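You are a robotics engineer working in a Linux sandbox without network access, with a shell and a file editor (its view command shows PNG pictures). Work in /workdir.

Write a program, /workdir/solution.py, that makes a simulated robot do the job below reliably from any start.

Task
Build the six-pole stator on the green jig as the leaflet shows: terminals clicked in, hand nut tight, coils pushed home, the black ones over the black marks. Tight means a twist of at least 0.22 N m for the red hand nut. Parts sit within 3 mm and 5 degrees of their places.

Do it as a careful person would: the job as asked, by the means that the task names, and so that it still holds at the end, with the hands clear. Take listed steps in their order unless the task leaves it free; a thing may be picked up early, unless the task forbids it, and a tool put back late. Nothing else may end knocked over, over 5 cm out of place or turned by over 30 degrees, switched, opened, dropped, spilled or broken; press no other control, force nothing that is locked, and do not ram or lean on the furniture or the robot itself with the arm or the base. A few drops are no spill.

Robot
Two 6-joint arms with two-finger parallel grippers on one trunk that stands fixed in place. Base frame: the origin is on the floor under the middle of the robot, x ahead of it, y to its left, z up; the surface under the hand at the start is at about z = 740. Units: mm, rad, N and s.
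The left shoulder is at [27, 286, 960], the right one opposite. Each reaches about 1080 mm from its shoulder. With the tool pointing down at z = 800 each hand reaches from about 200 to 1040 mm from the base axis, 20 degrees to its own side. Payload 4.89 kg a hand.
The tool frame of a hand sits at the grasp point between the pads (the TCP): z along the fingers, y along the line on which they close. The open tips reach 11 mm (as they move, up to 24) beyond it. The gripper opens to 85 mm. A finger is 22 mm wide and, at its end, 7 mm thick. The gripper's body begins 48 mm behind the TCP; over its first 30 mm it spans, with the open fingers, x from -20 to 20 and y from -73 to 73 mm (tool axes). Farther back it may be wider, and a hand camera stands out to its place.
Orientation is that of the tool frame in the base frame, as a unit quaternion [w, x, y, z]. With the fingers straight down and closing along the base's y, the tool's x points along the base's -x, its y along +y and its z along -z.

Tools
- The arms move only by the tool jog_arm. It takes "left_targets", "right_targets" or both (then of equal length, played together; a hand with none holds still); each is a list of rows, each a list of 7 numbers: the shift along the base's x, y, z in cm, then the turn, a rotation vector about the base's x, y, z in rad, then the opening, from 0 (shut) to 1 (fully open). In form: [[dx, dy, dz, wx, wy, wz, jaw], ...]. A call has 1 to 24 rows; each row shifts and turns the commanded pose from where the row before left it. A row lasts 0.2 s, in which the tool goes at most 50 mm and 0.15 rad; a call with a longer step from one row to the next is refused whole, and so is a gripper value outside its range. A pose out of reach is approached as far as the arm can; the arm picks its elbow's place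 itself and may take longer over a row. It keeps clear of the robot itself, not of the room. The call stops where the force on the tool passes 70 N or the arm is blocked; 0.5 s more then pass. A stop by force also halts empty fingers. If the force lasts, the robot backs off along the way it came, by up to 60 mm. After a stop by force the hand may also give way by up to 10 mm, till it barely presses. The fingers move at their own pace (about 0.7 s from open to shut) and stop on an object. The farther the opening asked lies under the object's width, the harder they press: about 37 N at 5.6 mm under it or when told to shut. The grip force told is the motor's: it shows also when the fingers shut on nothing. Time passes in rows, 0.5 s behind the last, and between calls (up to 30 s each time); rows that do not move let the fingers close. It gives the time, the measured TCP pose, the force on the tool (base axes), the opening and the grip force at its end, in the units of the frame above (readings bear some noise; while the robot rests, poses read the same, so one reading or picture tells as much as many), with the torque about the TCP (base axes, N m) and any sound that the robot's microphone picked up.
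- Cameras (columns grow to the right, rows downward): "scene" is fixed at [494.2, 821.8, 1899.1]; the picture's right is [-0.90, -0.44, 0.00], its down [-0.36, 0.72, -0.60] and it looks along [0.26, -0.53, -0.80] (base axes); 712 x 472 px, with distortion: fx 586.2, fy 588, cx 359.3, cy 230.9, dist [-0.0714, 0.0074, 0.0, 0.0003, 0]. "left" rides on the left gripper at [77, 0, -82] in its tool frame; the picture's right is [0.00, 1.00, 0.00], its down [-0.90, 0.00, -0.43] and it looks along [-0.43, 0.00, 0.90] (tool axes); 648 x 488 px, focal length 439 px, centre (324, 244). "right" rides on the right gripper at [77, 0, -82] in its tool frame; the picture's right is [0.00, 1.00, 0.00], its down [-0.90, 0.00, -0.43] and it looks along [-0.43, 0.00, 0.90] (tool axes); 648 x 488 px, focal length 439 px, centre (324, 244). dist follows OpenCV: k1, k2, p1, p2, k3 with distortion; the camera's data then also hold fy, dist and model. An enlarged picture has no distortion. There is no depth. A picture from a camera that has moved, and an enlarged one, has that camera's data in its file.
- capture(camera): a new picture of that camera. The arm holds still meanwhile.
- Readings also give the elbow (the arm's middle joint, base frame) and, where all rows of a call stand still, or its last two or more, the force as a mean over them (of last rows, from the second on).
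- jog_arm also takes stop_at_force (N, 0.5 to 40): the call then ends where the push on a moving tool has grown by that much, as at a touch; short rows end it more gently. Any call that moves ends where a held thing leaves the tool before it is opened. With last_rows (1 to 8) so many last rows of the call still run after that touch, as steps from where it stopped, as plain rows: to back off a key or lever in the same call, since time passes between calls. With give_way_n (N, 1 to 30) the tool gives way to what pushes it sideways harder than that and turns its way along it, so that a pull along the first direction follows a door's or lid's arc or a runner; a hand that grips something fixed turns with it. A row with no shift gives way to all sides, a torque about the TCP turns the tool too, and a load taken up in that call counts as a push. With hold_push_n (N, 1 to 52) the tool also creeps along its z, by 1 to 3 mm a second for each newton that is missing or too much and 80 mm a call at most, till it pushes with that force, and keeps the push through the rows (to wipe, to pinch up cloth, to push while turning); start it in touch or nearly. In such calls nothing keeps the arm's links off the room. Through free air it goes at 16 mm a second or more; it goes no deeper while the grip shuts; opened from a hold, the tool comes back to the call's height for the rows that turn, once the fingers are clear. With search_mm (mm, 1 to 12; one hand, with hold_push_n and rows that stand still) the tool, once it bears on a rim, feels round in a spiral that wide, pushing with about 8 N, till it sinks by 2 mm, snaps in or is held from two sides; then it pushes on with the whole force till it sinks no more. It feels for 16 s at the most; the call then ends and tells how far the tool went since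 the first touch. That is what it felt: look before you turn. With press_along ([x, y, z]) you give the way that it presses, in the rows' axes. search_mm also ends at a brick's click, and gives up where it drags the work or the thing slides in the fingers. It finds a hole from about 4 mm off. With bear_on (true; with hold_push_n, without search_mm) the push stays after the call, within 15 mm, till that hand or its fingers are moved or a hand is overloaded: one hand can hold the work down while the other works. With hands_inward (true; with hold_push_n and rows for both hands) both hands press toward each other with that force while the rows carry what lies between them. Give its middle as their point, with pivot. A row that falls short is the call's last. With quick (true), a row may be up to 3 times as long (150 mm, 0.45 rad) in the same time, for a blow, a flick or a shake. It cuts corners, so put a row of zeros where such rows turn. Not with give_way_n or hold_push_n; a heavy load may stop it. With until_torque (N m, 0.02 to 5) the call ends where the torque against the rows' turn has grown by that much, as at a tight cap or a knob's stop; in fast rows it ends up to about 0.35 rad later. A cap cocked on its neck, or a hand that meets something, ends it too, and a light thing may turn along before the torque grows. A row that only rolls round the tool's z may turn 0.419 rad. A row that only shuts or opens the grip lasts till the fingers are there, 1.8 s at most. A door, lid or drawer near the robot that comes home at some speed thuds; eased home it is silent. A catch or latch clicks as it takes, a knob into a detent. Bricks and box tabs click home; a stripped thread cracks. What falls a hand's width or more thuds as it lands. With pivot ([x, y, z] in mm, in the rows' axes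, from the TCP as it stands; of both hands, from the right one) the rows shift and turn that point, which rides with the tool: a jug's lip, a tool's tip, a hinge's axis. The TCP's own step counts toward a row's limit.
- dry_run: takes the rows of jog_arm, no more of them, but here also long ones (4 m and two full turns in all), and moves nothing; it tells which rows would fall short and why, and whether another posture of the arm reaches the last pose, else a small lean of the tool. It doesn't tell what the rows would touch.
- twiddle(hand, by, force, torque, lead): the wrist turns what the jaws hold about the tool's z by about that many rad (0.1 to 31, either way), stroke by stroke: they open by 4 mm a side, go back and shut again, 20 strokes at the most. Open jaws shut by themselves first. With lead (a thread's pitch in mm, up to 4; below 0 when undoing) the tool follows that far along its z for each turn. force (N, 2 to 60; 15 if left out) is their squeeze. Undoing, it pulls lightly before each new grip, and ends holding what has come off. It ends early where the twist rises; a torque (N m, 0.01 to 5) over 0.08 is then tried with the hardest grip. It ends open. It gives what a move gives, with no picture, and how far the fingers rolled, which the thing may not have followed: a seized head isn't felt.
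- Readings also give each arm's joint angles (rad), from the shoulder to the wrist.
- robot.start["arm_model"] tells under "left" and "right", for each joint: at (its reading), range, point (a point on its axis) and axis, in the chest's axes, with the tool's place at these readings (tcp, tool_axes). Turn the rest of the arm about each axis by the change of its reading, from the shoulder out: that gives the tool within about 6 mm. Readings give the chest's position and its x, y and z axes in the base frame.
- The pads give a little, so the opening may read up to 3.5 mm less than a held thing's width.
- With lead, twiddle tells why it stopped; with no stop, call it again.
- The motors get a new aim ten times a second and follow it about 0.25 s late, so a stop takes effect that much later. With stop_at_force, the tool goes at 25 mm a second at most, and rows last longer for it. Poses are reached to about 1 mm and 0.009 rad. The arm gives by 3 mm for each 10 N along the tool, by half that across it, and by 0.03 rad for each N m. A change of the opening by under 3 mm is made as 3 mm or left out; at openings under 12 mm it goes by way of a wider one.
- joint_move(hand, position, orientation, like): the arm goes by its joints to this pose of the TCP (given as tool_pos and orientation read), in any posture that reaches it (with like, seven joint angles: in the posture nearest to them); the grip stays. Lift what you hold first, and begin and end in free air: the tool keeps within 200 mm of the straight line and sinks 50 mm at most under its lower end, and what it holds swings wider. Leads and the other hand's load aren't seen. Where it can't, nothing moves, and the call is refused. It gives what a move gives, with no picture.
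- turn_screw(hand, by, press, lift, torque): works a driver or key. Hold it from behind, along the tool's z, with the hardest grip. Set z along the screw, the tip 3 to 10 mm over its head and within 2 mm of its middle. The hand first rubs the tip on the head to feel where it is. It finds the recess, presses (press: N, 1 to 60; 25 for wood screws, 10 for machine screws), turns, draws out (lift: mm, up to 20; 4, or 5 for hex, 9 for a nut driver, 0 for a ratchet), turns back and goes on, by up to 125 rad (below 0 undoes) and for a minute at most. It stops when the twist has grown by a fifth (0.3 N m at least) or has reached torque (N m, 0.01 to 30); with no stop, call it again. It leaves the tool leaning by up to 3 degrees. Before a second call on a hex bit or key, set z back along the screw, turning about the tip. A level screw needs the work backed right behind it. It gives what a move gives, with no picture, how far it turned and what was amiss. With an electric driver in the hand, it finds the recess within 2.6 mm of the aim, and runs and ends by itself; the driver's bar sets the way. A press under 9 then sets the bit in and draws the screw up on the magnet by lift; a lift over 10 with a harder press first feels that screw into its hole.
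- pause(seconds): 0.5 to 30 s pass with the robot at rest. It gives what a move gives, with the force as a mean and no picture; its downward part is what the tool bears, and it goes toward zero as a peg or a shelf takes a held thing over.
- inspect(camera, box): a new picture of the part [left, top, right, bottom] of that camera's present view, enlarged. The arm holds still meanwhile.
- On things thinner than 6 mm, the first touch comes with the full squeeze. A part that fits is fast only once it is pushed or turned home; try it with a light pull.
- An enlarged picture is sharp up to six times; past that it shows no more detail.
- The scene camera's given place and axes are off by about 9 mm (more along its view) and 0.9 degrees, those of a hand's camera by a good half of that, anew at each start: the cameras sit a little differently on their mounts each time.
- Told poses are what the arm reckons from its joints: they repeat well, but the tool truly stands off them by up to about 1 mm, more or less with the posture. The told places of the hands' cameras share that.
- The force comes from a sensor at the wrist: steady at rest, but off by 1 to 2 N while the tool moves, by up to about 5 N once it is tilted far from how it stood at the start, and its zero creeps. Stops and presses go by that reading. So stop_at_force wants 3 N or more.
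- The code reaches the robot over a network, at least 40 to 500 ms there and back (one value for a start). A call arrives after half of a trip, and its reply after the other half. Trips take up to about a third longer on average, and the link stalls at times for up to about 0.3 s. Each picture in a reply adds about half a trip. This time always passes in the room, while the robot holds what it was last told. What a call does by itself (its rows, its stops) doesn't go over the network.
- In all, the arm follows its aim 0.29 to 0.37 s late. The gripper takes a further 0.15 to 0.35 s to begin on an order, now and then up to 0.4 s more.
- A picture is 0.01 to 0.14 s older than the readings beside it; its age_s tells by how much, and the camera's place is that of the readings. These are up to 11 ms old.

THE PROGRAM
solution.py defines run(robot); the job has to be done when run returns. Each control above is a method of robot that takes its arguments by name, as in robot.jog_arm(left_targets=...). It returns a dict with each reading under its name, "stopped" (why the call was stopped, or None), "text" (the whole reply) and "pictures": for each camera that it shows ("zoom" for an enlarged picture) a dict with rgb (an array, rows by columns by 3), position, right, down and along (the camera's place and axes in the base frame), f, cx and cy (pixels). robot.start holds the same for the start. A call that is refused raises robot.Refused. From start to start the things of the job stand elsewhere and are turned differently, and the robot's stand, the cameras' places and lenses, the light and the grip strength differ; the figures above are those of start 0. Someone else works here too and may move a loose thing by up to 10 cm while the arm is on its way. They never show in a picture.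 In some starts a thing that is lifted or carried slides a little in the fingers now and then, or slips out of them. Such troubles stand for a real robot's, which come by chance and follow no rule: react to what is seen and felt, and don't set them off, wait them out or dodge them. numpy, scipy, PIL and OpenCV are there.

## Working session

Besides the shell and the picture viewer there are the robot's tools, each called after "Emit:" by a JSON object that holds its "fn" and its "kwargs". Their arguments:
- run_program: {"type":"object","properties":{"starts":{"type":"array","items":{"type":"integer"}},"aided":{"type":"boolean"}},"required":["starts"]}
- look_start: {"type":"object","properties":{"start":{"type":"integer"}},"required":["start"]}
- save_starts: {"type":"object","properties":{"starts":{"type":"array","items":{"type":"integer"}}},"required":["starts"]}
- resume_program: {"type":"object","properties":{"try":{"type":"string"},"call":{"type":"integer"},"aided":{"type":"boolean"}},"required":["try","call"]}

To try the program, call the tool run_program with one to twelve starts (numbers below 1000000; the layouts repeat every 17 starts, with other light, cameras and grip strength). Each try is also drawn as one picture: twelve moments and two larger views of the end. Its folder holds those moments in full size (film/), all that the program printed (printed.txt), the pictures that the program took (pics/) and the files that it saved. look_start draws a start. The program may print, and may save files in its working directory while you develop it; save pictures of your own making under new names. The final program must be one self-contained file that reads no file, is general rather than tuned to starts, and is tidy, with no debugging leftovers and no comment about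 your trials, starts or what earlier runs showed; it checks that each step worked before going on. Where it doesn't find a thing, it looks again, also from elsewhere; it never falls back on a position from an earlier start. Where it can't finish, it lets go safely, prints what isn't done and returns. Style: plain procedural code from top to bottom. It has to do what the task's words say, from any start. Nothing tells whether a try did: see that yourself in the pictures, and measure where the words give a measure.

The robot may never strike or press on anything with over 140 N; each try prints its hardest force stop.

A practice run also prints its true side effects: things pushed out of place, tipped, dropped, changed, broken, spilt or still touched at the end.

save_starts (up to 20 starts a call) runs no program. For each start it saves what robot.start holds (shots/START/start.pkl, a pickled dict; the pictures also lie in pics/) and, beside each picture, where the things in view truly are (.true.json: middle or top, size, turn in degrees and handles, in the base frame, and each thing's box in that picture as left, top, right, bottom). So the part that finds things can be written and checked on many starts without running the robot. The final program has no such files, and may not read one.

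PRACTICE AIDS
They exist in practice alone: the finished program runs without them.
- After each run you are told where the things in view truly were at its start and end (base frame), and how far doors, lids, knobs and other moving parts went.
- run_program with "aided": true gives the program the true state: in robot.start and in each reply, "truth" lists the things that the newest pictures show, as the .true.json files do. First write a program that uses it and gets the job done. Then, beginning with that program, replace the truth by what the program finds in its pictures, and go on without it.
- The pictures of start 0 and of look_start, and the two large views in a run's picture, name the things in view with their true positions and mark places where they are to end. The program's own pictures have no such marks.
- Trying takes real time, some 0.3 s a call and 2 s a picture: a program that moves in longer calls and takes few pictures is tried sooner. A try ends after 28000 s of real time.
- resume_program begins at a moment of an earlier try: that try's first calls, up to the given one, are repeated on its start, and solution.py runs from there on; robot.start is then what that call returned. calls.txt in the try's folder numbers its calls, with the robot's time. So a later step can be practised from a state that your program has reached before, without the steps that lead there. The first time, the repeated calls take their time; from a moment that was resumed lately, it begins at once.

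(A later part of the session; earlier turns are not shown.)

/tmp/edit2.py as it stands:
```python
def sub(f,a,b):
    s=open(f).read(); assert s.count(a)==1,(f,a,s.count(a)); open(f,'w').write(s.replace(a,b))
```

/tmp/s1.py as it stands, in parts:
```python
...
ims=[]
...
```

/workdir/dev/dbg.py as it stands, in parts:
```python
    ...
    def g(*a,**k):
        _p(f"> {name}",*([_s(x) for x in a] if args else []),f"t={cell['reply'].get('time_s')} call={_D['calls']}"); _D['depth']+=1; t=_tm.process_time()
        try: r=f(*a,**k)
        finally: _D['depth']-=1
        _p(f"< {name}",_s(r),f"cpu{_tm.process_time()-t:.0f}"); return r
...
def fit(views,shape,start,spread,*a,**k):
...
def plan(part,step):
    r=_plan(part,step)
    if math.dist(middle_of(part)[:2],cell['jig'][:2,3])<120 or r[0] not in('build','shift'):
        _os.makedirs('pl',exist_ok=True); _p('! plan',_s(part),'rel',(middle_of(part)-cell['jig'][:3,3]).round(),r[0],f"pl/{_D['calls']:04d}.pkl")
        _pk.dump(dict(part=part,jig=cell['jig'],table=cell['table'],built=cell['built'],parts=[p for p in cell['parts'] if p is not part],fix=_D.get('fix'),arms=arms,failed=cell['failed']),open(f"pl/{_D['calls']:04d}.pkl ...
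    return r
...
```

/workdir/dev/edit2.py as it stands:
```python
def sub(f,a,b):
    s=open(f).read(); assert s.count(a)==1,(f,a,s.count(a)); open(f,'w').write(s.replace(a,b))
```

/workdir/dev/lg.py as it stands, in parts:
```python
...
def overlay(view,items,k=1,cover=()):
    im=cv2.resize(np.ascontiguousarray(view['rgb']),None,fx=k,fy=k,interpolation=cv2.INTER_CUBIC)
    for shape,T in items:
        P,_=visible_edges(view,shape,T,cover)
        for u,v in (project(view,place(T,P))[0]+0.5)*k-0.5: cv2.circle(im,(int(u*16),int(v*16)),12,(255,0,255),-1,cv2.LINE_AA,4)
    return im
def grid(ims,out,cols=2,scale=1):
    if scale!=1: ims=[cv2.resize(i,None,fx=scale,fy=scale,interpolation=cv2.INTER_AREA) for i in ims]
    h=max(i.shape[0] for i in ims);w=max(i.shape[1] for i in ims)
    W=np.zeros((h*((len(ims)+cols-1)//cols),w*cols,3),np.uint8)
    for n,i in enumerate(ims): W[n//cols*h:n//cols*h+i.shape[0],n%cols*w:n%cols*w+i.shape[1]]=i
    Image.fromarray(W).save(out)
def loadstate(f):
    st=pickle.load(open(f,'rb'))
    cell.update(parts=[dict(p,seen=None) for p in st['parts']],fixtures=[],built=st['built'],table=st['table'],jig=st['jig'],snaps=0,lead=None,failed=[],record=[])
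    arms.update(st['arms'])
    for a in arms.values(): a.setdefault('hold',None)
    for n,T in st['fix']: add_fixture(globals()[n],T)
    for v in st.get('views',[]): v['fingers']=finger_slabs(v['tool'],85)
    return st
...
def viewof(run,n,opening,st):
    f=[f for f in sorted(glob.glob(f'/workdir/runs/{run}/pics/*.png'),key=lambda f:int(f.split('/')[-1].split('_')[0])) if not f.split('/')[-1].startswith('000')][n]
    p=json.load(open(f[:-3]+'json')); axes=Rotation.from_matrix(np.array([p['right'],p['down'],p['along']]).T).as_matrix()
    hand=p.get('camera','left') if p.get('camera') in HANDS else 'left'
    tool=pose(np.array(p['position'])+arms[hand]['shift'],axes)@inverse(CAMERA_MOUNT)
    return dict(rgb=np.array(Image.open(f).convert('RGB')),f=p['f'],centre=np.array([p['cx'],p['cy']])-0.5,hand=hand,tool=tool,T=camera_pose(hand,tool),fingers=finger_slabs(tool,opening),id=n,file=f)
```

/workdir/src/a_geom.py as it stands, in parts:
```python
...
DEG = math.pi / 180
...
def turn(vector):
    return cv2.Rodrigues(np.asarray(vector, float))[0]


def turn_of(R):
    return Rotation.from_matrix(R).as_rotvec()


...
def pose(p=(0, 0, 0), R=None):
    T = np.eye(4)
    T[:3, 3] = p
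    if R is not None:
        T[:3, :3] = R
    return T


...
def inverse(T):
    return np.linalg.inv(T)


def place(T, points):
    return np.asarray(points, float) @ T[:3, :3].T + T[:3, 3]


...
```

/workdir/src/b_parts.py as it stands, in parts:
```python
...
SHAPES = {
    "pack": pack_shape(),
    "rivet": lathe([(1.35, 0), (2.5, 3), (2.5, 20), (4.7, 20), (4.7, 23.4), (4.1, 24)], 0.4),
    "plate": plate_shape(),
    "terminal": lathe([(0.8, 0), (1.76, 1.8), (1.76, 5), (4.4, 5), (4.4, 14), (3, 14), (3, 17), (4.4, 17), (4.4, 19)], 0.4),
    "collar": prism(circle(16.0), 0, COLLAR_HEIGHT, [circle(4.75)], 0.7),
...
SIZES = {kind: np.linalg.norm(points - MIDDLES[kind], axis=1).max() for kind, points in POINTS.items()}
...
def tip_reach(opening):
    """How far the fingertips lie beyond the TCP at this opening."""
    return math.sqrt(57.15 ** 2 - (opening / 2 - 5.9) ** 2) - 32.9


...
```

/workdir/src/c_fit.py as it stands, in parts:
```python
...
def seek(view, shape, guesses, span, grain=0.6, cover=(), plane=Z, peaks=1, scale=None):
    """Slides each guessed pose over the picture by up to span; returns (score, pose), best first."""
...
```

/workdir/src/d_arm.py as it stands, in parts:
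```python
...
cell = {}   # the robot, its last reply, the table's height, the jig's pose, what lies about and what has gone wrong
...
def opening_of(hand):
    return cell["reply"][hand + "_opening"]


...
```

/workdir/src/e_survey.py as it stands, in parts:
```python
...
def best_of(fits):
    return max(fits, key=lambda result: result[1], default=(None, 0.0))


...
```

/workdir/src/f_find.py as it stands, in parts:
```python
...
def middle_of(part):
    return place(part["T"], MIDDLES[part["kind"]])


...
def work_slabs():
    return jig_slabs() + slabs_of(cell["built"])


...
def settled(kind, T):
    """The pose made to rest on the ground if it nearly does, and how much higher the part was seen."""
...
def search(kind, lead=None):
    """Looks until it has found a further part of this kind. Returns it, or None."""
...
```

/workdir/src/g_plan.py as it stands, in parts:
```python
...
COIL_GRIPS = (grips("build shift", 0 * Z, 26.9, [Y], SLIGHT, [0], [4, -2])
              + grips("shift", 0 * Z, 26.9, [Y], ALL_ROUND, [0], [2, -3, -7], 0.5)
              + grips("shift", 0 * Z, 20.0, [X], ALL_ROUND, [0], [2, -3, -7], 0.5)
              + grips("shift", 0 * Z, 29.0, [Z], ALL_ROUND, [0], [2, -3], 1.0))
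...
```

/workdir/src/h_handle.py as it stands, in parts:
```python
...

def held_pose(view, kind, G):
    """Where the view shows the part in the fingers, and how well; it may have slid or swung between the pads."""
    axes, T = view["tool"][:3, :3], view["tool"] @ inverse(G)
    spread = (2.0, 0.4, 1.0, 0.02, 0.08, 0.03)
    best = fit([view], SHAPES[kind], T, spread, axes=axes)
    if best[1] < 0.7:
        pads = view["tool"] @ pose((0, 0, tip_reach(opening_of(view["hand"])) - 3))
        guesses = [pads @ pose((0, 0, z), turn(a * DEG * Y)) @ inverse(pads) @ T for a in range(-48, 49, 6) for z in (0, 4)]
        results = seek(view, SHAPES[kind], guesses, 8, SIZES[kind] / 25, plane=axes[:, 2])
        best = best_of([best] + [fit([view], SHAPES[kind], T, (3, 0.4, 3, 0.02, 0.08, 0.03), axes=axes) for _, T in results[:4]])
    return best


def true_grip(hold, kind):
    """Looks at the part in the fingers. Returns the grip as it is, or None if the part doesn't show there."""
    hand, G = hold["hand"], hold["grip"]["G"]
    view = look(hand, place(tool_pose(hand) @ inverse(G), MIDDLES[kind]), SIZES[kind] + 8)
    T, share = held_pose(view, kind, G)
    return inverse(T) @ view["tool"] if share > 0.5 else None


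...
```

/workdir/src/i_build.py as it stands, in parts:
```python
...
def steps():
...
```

```bash
cd /workdir && cat > dev/t_held.py <<'E'
exec(open('/workdir/dev/lg.py').read())
import re
np.set_printoptions(precision=1,suppress=True,linewidth=170)
def samples():
    for d in sorted(glob.glob('/workdir/runs/015_start*/')):
        n=-1; seen=set(); run=d.split('/')[-2]
        for l in open(d+'trace.txt'):
            if '> do_step' in l: n+=1
            if '> pick_up' in l and 'coil' in l:
                p=np.array(re.search(r'G\[(.*?)\]',l)[1].split(),float); G=min(COIL_GRIPS,key=lambda g:np.linalg.norm(g['G'][:3,3]-p))['G']
            m=re.search(r'fit\[held_pose\] (.* coil) v(\d+) share (\S+)',l)
            if m and m[2] not in seen:
                seen.add(m[2]); yield run,n,m[1],int(m[2]),float(m[3]),G
res=[];ims=[]
for run,n,kind,i,old,G in samples():
    if old>float(sys.argv[1]): continue
    st=loadstate(f'/workdir/runs/{run}/st/{n:02d}.pkl'); v=viewof(run,i,26.9,st); cell['reply']={'left_opening':26.9}
    t=time.time(); T,share=held_pose(v,kind,G); D=inverse(v['tool'])@T@G
    print(run[4:],i,kind,f'{old:.2f}->{share:.2f}',D[:3,3],turn_of(D[:3,:3])/DEG,f'{time.time()-t:.1f}s')
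    if share<0.8: ims.append(overlay(v,[(SHAPES[kind],T)],cover=work_slabs()))
if ims: grid(ims[:9],'/tmp/a.png',3,0.7)
E
python3 - <<'E'
exec(open('/workdir/dev/edit2.py').read())
s=open('/workdir/src/h_handle.py').read()
a=s.index('def held_pose'); b=s.index('def true_grip')
s=s[:a]+'''def held_pose(view, kind, G):
    """Where the view shows the part in the fingers, and how well; it may have slid or swung between the pads."""
    def fitted(T, reach):
        return fit([view], SHAPES[kind], T, (2.0, 0.4, 1.5, 0.02, 0.08, 0.03), reach, work_slabs(), view["tool"][:3, :3])

    T, fine = view["tool"] @ inverse(G), (0.9, 0.6, 0.4, 0.3)
    best = best_of(fitted(T, reach) for reach in (fine, (2.0, 1.2, *fine[1:])))
    pads = view["tool"] @ pose((0, 0, tip_reach(opening_of(view["hand"])) - 3))
    for enough, slides, swings in ((0.85, (-2, -1, 0, 1, 2, 3), (-3, 0, 3)), (0.7, (0, 2, 4, 6), range(-48, 49, 6))):
        if best[1] < enough:
            guesses = [pads @ pose((0, 0, z), turn(a * DEG * Y)) @ inverse(pads) @ T for a in swings for z in slides]
            results = seek(view, SHAPES[kind], guesses, 8, min(0.45, SIZES[kind] / 25), work_slabs(), pads[:3, 2])
            rival = best_of(fitted(P, fine) for _, P in results[:5])
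            best = rival if rival[1] > best[1] + 0.04 else best
    return best


'''+s[b:]
open('/workdir/src/h_handle.py','w').write(s)
E
python3 dev/t_held.py 0.84
```

```text
start10 221 copper coil 0.81->0.94 [ 0.1  0.2 -0. ] [ 0.5 -0.2  0.2] 0.1s
start11 173 black coil 0.77->0.84 [-0.7  0.1  0. ] [ 0.2 -0.   0.2] 0.3s
start11 205 copper coil 0.53->0.99 [0.2 0.1 1.7] [0.1 0.8 0.2] 0.3s
start13 181 copper coil 0.82->0.94 [-0.2 -0.   0.1] [ 0.3  0.3 -0. ] 0.1s
start13 191 copper coil 0.80->0.94 [ 0.2 -0.1  0.1] [ 0.3 -0.   0. ] 0.1s
start14 164 black coil 0.50->0.84 [ 0.8 -0.1  0.1] [-0.2 -0.4 -0.1] 0.3s
start14 165 black coil 0.33->0.70 [ 1.  -0.1 -0.1] [-0.1 -0.3 -0. ] 0.7s
start14 171 black coil 0.80->0.80 [ 0.6 -0.  -0.2] [ 0.  -0.1 -0.2] 0.3s
start14 172 black coil 0.72->0.81 [ 0.5 -0.1 -0.1] [-0.1 -0.2 -0.3] 0.4s
start14 181 black coil 0.82->0.82 [-0.3  0.  -0.3] [ 0.2 -0.   0.2] 0.3s
start14 192 copper coil 0.83->0.95 [ 0.1 -0.  -0.5] [ 0.  -0.3 -0.2] 0.1s
start14 193 copper coil 0.82->0.93 [ 0.1  0.  -0.5] [ 0.1 -0.2 -0.2] 0.1s
start14 203 copper coil 0.77->0.92 [-0.1 -0.1 -0.4] [-0.2  0.3  0.1] 0.1s
start15 181 black coil 0.83->0.84 [ 0.2 -0.  -0.1] [-0.1 -0.   0.1] 0.3s
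start15 194 copper coil 0.83->0.93 [0.1 0.1 0. ] [0.2 0.1 0.2] 0.1s
start15 204 copper coil 0.82->0.94 [-0.4  0.   0.3] [ 0.1  0.3 -0.4] 0.1s
start16 161 black coil 0.75->0.86 [ 0.4 -0.1 -0.4] [-0.  -0.3 -0.1] 0.1s
start16 181 copper coil 0.82->0.97 [ 0.4 -0.2 -0.8] [-0.4 -0.2 -0.1] 0.1s
start16 182 copper coil 0.78->0.97 [ 0.2 -0.3 -0.6] [-0.5 -0.3 -0.2] 0.1s
start16 191 copper coil 0.61->0.95 [-0.1  0.2  1.5] [ 0.8 -0.  -0.1] 0.2s
start16 192 copper coil 0.74->0.95 [-0.3  0.1  1.6] [ 0.5 -0.2 -0.3] 0.3s
start7 215 copper coil 0.84->0.94 [-0.1 -0.1  0.3] [ 0.   0.1 -0. ] 0.1s
start8 177 black coil 0.71->0.72 [-0.9  0.3 -0.2] [ 0.3  0.3 -0.4] 0.4s
start8 178 black coil 0.79->0.79 [-0.5  0.1  0.4] [ 0.1 -1.4 -0.1] 0.4s
start8 179 black coil 0.65->0.71 [-0.5  1.   0.5] [ 0.  -3.3 -0.2] 0.3s
start8 180 black coil 0.71->0.81 [-0.6  0.1  2.6] [ 0.1 -2.6  0. ] 0.3s
start8 186 black coil 0.43->0.89 [0.4 0.1 1.1] [ 0.  -0.3  0.2] 0.3s
start8 187 black coil 0.44->0.88 [0.4 0.2 1. ] [ 0.2 -0.3  0.3] 0.3s
start8 188 black coil 0.07->0.00 [-0.  0. -0.] [ 0.  0. -0.] 0.3s
start8 189 black coil 0.56->0.96 [ 0.5 -0.   0.9] [-0.1 -0.3  0.1] 0.2s
start8 195 black coil 0.81->0.89 [ 0.1 -0.1  0.7] [-0.3 -0.  -0.1] 0.1s
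start8 227 copper coil 0.83->0.93 [-0.2  0.1  0.1] [ 0.1 -0.5  0.1] 0.1s
start9 161 black coil 0.80->0.92 [ 0.2  0.2 -0.4] [ 0.2 -0.   0.4] 0.1s
start9 162 black coil 0.76->0.82 [ 0.1 -0.1 -0.3] [-0.5 -0.1 -0.3] 0.3s
start9 182 copper coil 0.84->0.93 [ 0.1  0.2 -0.3] [0.3 0.  0.4] 0.1s
start9 183 copper coil 0.84->0.93 [ 0.   0.3 -0.2] [0.4 0.  0.5] 0.1s
start9 193 copper coil 0.80->0.84 [ 7.2 -2.1 -0.8] [-0.2 -0.4  0. ] 0.4s
```

```bash
cd /workdir && cat > /tmp/t.py <<'E'
exec(open('/workdir/dev/t_held.py').read().split('res=[]')[0])
ims=[]
for run,n,kind,i,old,G in samples():
    if (run[9:],i) not in [('9',193),('9',194),('8',177),('8',178),('14',165),('14',171)]: continue
    st=loadstate(f'/workdir/runs/{run}/st/{n:02d}.pkl'); v=viewof(run,i,26.9,st); cell['reply']={'left_opening':26.9}
    T,share=held_pose(v,kind,G); print(run,i,share)
    ims.append(overlay(v,[(SHAPES[kind],T)],cover=work_slabs()))
grid(ims[:9],'/tmp/a.png',3,0.8)
E
python3 /tmp/t.py; grep -n -B8 -A6 "v193 share" runs/015_start9/trace.txt | cut -c1-200
```

```text
015_start14 165 0.6987951807228916
015_start14 171 0.8038461538461539
015_start8 177 0.7208672086720868
015_start8 178 0.7850162866449512
015_start9 193 0.8427947598253275
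678-  #500 jog_arm right {'stop_at_force': 15.0} pos[716.4, -324.7, 805.6] F[-0.4, -0.4, -1.1] M[0.07, -0.06, -0.05] open 26.9 g40.7 stop=None 
679- < pick_up True cpu0
680- > slide_in <step copper coil [-19.  33.   7.]> <right w26.9 o39.9 c0.5 tilt0 tool[659. 174. 807.] G[ 0.   0.  19.9]> t=1338.6 call=500
681-  > line_up <step copper coil [-19.  33.   7.]> <right w26.9 o39.9 c0.5 tilt0 tool[659. 174. 807.] G[ 0.   0.  19.9]> t=1338.6 call=500
682-   > true_grip <right w26.9 o39.9 c0.5 tilt0 tool[659. 174. 807.] G[ 0.   0.  19.9]> copper coil t=1343.4 call=501
683-    fit[held_pose] copper coil v192 share 0.96 moved [-0.03  0.23 -0.24] [-0.   0.3 -0. ]
684-   < true_grip [-0.18 -0.17 20.11] r[ -0.  179.8  -0.2] cpu0
685-   #503 jog_arm right {'stop_at_force': 6.0} pos[679.6, 184.1, 808.8] F[-0.4, -0.4, 0.0] M[0.06, -0.06, -0.02] open 26.9 g40.4 stop=None 
686:   fit[held_pose] copper coil v193 share 0.80 moved [ 0.02 -0.01 -0.01] [-0.  0.  0.]
687:   fit[seat_in] pack v193 share 0.82 moved [0.13 0.   0.03] [ 0.  -0.   0.2]
688-  < line_up [653.04 169.93 807.71] r[-46.8 173.5  -0.1] cpu0
689-  #505 jog_arm right {'stop_at_force': 8.0} pos[660.1, 173.0, 808.5] F[0.3, 0.6, -1.1] M[-0.05, 0.08, -0.02] open 26.9 g41.1 stop=None 
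690- < slide_in True cpu0
691- #506 jog_arm right {} pos[660.0, 172.9, 808.5] F[0.5, 0.1, -0.4] M[-0.01, 0.07, -0.01] open 39.5 g0.0 stop=None 
692- > press_home <step copper coil [-19.  33.   7.]> 7.00 t=1357.1 call=507
693-  #510 jog_arm left {'stop_at_force': 32.0} pos[670.4, 179.5, 809.0] F[18.0, 9.4, -2.4] M[0.22, -0.41, 0.04] open 16.1 g0.3 stop=None 
```

View /tmp/a.png

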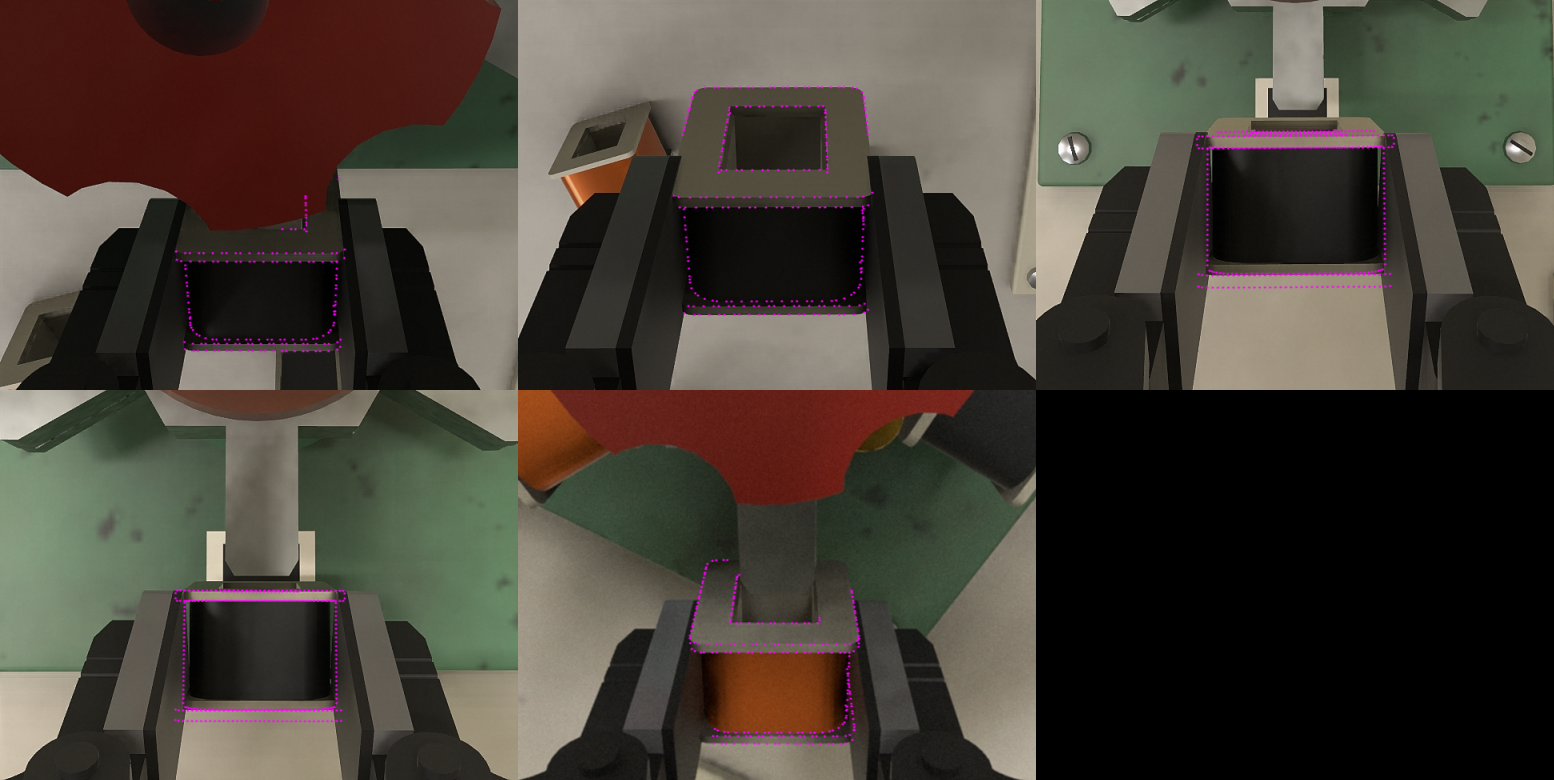

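```bash
cd /workdir && python3 - <<'E'
s=open('/workdir/src/h_handle.py').read()
a=s.index('    pads = view["tool"] @ pose((0, 0, tip_reach'); b=s.index('def true_grip')
s=s[:a]+'''    if best[1] < 0.88:
        pads = view["tool"] @ pose((0, 0, tip_reach(opening_of(view["hand"])) - 3))
        guesses = [pads @ pose((0, 0, z), turn(a * DEG * Y)) @ inverse(pads) @ T
                   for a in (0, *range(-50, 51, 4)) for z in np.arange(-1.5, 14, 1.5)]
        results = seek(view, SHAPES[kind], guesses, 11, min(0.45, SIZES[kind] / 25), work_slabs(), pads[:3, 2])
        rival = best_of(fitted(P, fine) for _, P in results[:8])
        best = rival if rival[1] > best[1] + 0.05 else best
    return best


'''+s[b:]
open('/workdir/src/h_handle.py','w').write(s)
E
python3 dev/t_held.py 0.80
```

```text
start11 173 black coil 0.77->0.84 [-0.7  0.1  0. ] [ 0.2 -0.   0.2] 1.5s
start11 205 copper coil 0.53->1.00 [0.2 0.1 1.6] [0.1 0.8 0.1] 1.5s
start13 191 copper coil 0.80->0.94 [ 0.2 -0.1  0.1] [ 0.3 -0.   0. ] 0.1s
start14 164 black coil 0.50->0.84 [ 0.9 -0.1  0.1] [-0.2 -0.4 -0.2] 1.3s
start14 165 black coil 0.33->0.53 [-0.8 -0.1  0.5] [0.  4.1 0.1] 1.5s
start14 171 black coil 0.80->0.80 [ 0.6 -0.  -0.2] [ 0.  -0.1 -0.2] 1.5s
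start14 172 black coil 0.72->0.81 [ 0.5 -0.1 -0.1] [-0.1 -0.2 -0.3] 2.0s
start14 203 copper coil 0.77->0.92 [-0.1 -0.1 -0.4] [-0.2  0.3  0.1] 0.1s
start16 161 black coil 0.75->0.86 [ 0.4 -0.1 -0.4] [-0.  -0.3 -0.1] 2.0s
start16 182 copper coil 0.78->0.97 [ 0.2 -0.3 -0.6] [-0.5 -0.3 -0.2] 0.1s
start16 191 copper coil 0.61->0.95 [-0.2  0.2  1.5] [ 0.8 -0.  -0.1] 1.7s
start16 192 copper coil 0.74->0.82 [-8.2  0.2 17.5] [ 0.3 48.9 -0.6] 1.6s
start8 177 black coil 0.71->0.87 [-6.3 -0.2  8.8] [-0.  -2.  -0.6] 1.4s
start8 178 black coil 0.79->0.99 [-6.5  0.  10. ] [ 0.1 -1.  -0.1] 1.9s
start8 179 black coil 0.65->0.93 [-6.6  0.1 10. ] [ 0.2  0.1 -0.1] 1.5s
start8 180 black coil 0.71->0.90 [-7.4  0.3 10.6] [ 0.3 -1.2  0.1] 1.5s
start8 186 black coil 0.43->0.89 [0.4 0.1 1. ] [-0.  -0.3  0.2] 1.9s
start8 187 black coil 0.44->0.56 [-1.   0.5  8.8] [ -0.1 -38.7  -0. ] 1.8s
start8 188 black coil 0.07->0.00 [-0.  0. -0.] [ 0.  0. -0.] 1.4s
start8 189 black coil 0.56->0.96 [ 0.5 -0.   0.9] [-0.1 -0.3  0.1] 1.7s
start9 161 black coil 0.80->0.92 [ 0.2  0.2 -0.4] [ 0.2 -0.   0.4] 0.1s
start9 162 black coil 0.76->0.82 [ 0.1 -0.1 -0.3] [-0.5 -0.1 -0.3] 1.8s
start9 193 copper coil 0.80->0.63 [-3.1 -1.9 21.2] [-0.  52.3  0.2] 1.3s
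```

```bash
cd /workdir && python3 - <<'E'
s=open('/workdir/src/h_handle.py').read()
a=s.index('    if best[1] < 0.88:'); b=s.index('def true_grip')
s=s[:a]+'''    pads = view["tool"] @ pose((0, 0, tip_reach(opening_of(view["hand"])) - 3))
    for enough, span, slides, swings in ((0.88, 3, range(-2, 4), [0]), (0.85, 12, range(0, 16), [0]),
                                         (0.8, 12, range(0, 14, 2), range(-50, 51, 4))):
        if best[1] < enough:
            guesses = [pads @ pose((0, 0, z), turn(a * DEG * Y)) @ inverse(pads) @ T for a in swings for z in slides]
            results = seek(view, SHAPES[kind], guesses, span, min(0.45, SIZES[kind] / 25), work_slabs(), pads[:3, 2])
            rival = best_of(fitted(P, fine) for _, P in results[:6])
            best = rival if rival[1] > best[1] + 0.06 else best
    return best


'''+s[b:]
open('/workdir/src/h_handle.py','w').write(s)
E
python3 dev/t_held.py 0.80
```

```text
start11 173 black coil 0.77->0.84 [-0.7  0.1  0. ] [ 0.2 -0.   0.2] 0.5s
start11 205 copper coil 0.53->1.00 [0.2 0.1 1.6] [0.1 0.8 0.2] 0.2s
start13 191 copper coil 0.80->0.94 [ 0.2 -0.1  0.1] [ 0.3 -0.   0. ] 0.1s
start14 164 black coil 0.50->0.84 [ 0.8 -0.1  0.1] [-0.2 -0.4 -0.1] 0.6s
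start14 165 black coil 0.33->0.65 [ 0.9 -0.6 -0. ] [-0.1 -0.4  0.1] 1.5s
start14 171 black coil 0.80->0.80 [ 0.6 -0.  -0.2] [ 0.  -0.1 -0.2] 0.4s
start14 172 black coil 0.72->0.81 [ 0.5 -0.1 -0.1] [-0.1 -0.2 -0.3] 0.5s
start14 203 copper coil 0.77->0.92 [-0.1 -0.1 -0.4] [-0.2  0.3  0.1] 0.1s
start16 161 black coil 0.75->0.86 [ 0.4 -0.1 -0.4] [-0.  -0.3 -0.1] 0.3s
start16 182 copper coil 0.78->0.97 [ 0.2 -0.3 -0.6] [-0.5 -0.3 -0.2] 0.1s
start16 191 copper coil 0.61->0.95 [-0.1  0.2  1.5] [ 0.8 -0.  -0.1] 0.2s
start16 192 copper coil 0.74->0.95 [-0.3  0.1  1.6] [ 0.5 -0.2 -0.3] 0.3s
start8 177 black coil 0.71->0.90 [-6.4  0.3  8.9] [ 0.4 -1.3 -0.3] 0.4s
start8 178 black coil 0.79->0.99 [-6.5  0.   9.9] [ 0.1 -1.  -0.1] 0.4s
start8 179 black coil 0.65->0.97 [-6.4  0.1  9.9] [ 0.1 -1.1 -0.2] 0.4s
start8 180 black coil 0.71->0.90 [-7.1 -0.2 10.1] [ 0.3 -1.2  0. ] 0.4s
start8 186 black coil 0.43->0.90 [ 0.3 -0.   1.1] [-0.1 -0.3  0.1] 0.2s
start8 187 black coil 0.44->0.89 [0.5 0.1 0.8] [ 0.4 -0.2  0.5] 0.2s
start8 188 black coil 0.07->0.00 [-0.  0. -0.] [ 0.  0. -0.] 0.7s
start8 189 black coil 0.56->0.96 [ 0.5 -0.   0.9] [-0.1 -0.3  0.1] 0.2s
start9 161 black coil 0.80->0.92 [ 0.2  0.2 -0.4] [ 0.2 -0.   0.4] 0.1s
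start9 162 black coil 0.76->0.82 [ 0.1 -0.1 -0.3] [-0.5 -0.1 -0.3] 0.4s
start9 193 copper coil 0.80->0.62 [-2.4 -1.8 20.2] [-0.  52.3  0.3] 1.2s
```

```bash
cd /workdir && mkdir -p dev/poses && cp /tmp/pose_*.pkl dev/poses/ 2>/dev/null; ls dev/poses | wc -l; cat > dev/t_samples.py <<'E'
exec(open('/workdir/dev/lg.py').read())
np.set_printoptions(precision=1,suppress=True,linewidth=170)
def describe(use,how):
    if use in('build','shift'):
        h=how[0]; T=h['T']@h['grip']['G']
        return f"{h['hand']} w{h['grip']['width']} o{h['opening']} tilt{math.degrees(math.acos(min(1,-T[2,2]))):.0f} cost{h['cost']:.1f} back{h.get('back')}"
    if use=='nudge': return f"{how[0]} tilt{math.degrees(math.acos(min(1,-how[1][2,2]))):.0f} way {(how[2]-how[1])[:3,3]}"
    return ''
if __name__=='__main__':
  for f in sorted(glob.glob('/workdir/dev/poses/*.pkl')):
    s,n=f[:-4].split('_')[-2:]
    if len(sys.argv)>1 and f'{s}:{n}' not in sys.argv[1:]: continue
    st=loadstate(f'/workdir/runs/014_start{s}/stray/d{n}.pkl'); kind=st['kind']; T=pickle.load(open(f,'rb'))
    T,rise=settled(kind,T); part=dict(kind=kind,T=T,rise=rise,share=1); rel=place(inverse(cell['jig']),middle_of(part))
    if math.hypot(*rel[:2])>125: continue
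    step=[x for x in steps()[len(cell['built']):] if x['kind']==kind][0]
    t=time.time(); use,how=plan(part,step)
    print(f"{s}:{n} {kind} r{math.hypot(*rel[:2]):.0f} a{math.degrees(math.atan2(rel[1],rel[0]))%60:.0f} z{rel[2]:.0f} up{T[2,:3]} ->",use,describe(use,how),f'{time.time()-t:.0f}s',flush=True)
E
OMP_NUM_THREADS=1 timeout 550 python3 dev/t_samples.py
```

```text
35
11:0 copper coil r63 a36 z-14 up[0. 0. 1.] -> nudge left tilt35 way [34.8 12.7  0. ] 26s
11:1 copper coil r74 a25 z-14 up[-0. -0.  1.] -> build left w26.9 o39.9 tilt0 cost0.2 backNone 0s
11:3 copper coil r49 a27 z-12 up[0.1 0.1 1. ] -> nudge left tilt50 way [-18.5  32.    0. ] 23s
1:0 pack r88 a29 z-23 up[0.2 0.1 1. ] -> build left w64.6 o70.6 tilt14 cost2.6 backNone 0s
2:0 pack r9 a36 z20 up[-0.  -0.2  1. ] -> build left w64.6 o77.6 tilt12 cost1.1 backNone 0s
3:0 rivet r90 a1 z-36 up[ 0.7 -0.7  0.1] -> nudge left tilt0 way [37.  0.  0.] 8s
3:1 rivet r65 a38 z-24 up[0.4 0.9 0.1] -> nudge left tilt20 way [-18.5  32.    0. ] 24s
3:3 plate r8 a13 z21 up[-0.  -0.1  1. ] -> build left w55.0 o68.0 tilt9 cost1.0 backNone 0s
5:0 plate r0 a16 z17 up[-0.  0.  1.] -> build left w55.0 o68.0 tilt0 cost1.0 backNone 1s
5:1 terminal r39 a57 z-22 up[-0.8  0.5  0.3] -> nudge right tilt50 way [ 28.3 -23.8   0. ] 48s
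5:2 terminal r18 a37 z24 up[-0.7  0.8 -0. ] -> shift left w19.0 o32.0 tilt11 cost1.1 backNone 14s
5:3 terminal r98 a13 z-35 up[ 0.3 -0.9  0.1] -> shift left w8.8 o14.8 tilt8 cost2.2 backNone 2s
6:0 terminal r34 a5 z23 up[ 0. -0.  1.] -> build left w8.8 o21.8 tilt1 cost0.1 backNone 0s
6:1 terminal r56 a21 z-24 up[ 0.2 -1.  -0. ] -> nudge left tilt35 way [18.5 32.   0. ] 53s
6:2 terminal r61 a31 z-24 up[-0.8  0.5 -0. ] -> shift right w8.8 o14.8 tilt30 cost4.0 backNone 16s
7:0 terminal r41 a36 z-23 up[ 0.3 -1.   0.1] -> nudge left tilt50 way [18.5 32.   0. ] 29s
7:1 terminal r39 a18 z-23 up[0.9 0.4 0.2] -> nudge left tilt50 way [ 28.3 -23.8   0. ] 37s
7:2 terminal r47 a54 z-23 up[-0.9  0.4  0.1] -> nudge left tilt50 way [-28.3  23.8   0. ] 41s
7:4 nut r71 a19 z-18 up[ 0.  0. -1.] -> nudge left tilt0 way [28.3 23.8  0. ] 6s
8:0 collar r116 a40 z-30 up[-0. -0.  1.] -> build left w32.0 o45.0 tilt0 cost0.2 backNone 0s
8:1 nut r46 a27 z-14 up[-0.6 -0.3  0.8] -> None  15s
8:2 black coil r73 a20 z-18 up[-1.  0.  0.] -> shift left w26.9 o39.9 tilt46 cost3.2 backNone 3s
8:3 black coil r51 a32 z-14 up[-0. -0.  1.] -> None  19s
9:1 black coil r45 a0 z28 up[-0. -0.  1.] -> build left w26.9 o39.9 tilt0 cost0.2 backNone 0s
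9:2 copper coil r52 a37 z-14 up[-0. -1.  0.] -> nudge left tilt50 way [37.  0.  0.] 25s
9:3 copper coil r44 a58 z28 up[-0. -0.  1.] -> build left w26.9 o39.9 tilt0 cost0.1 backNone 0s
9:4 copper coil r74 a50 z-15 up[ 0.  1. -0.] -> shift left w20.0 o33.0 tilt45 cost3.1 backNone 3s
9:5 copper coil r53 a35 z-14 up[ 0.  -1.   0.1] -> nudge left tilt50 way [ 18.5 -32.    0. ] 24s
```

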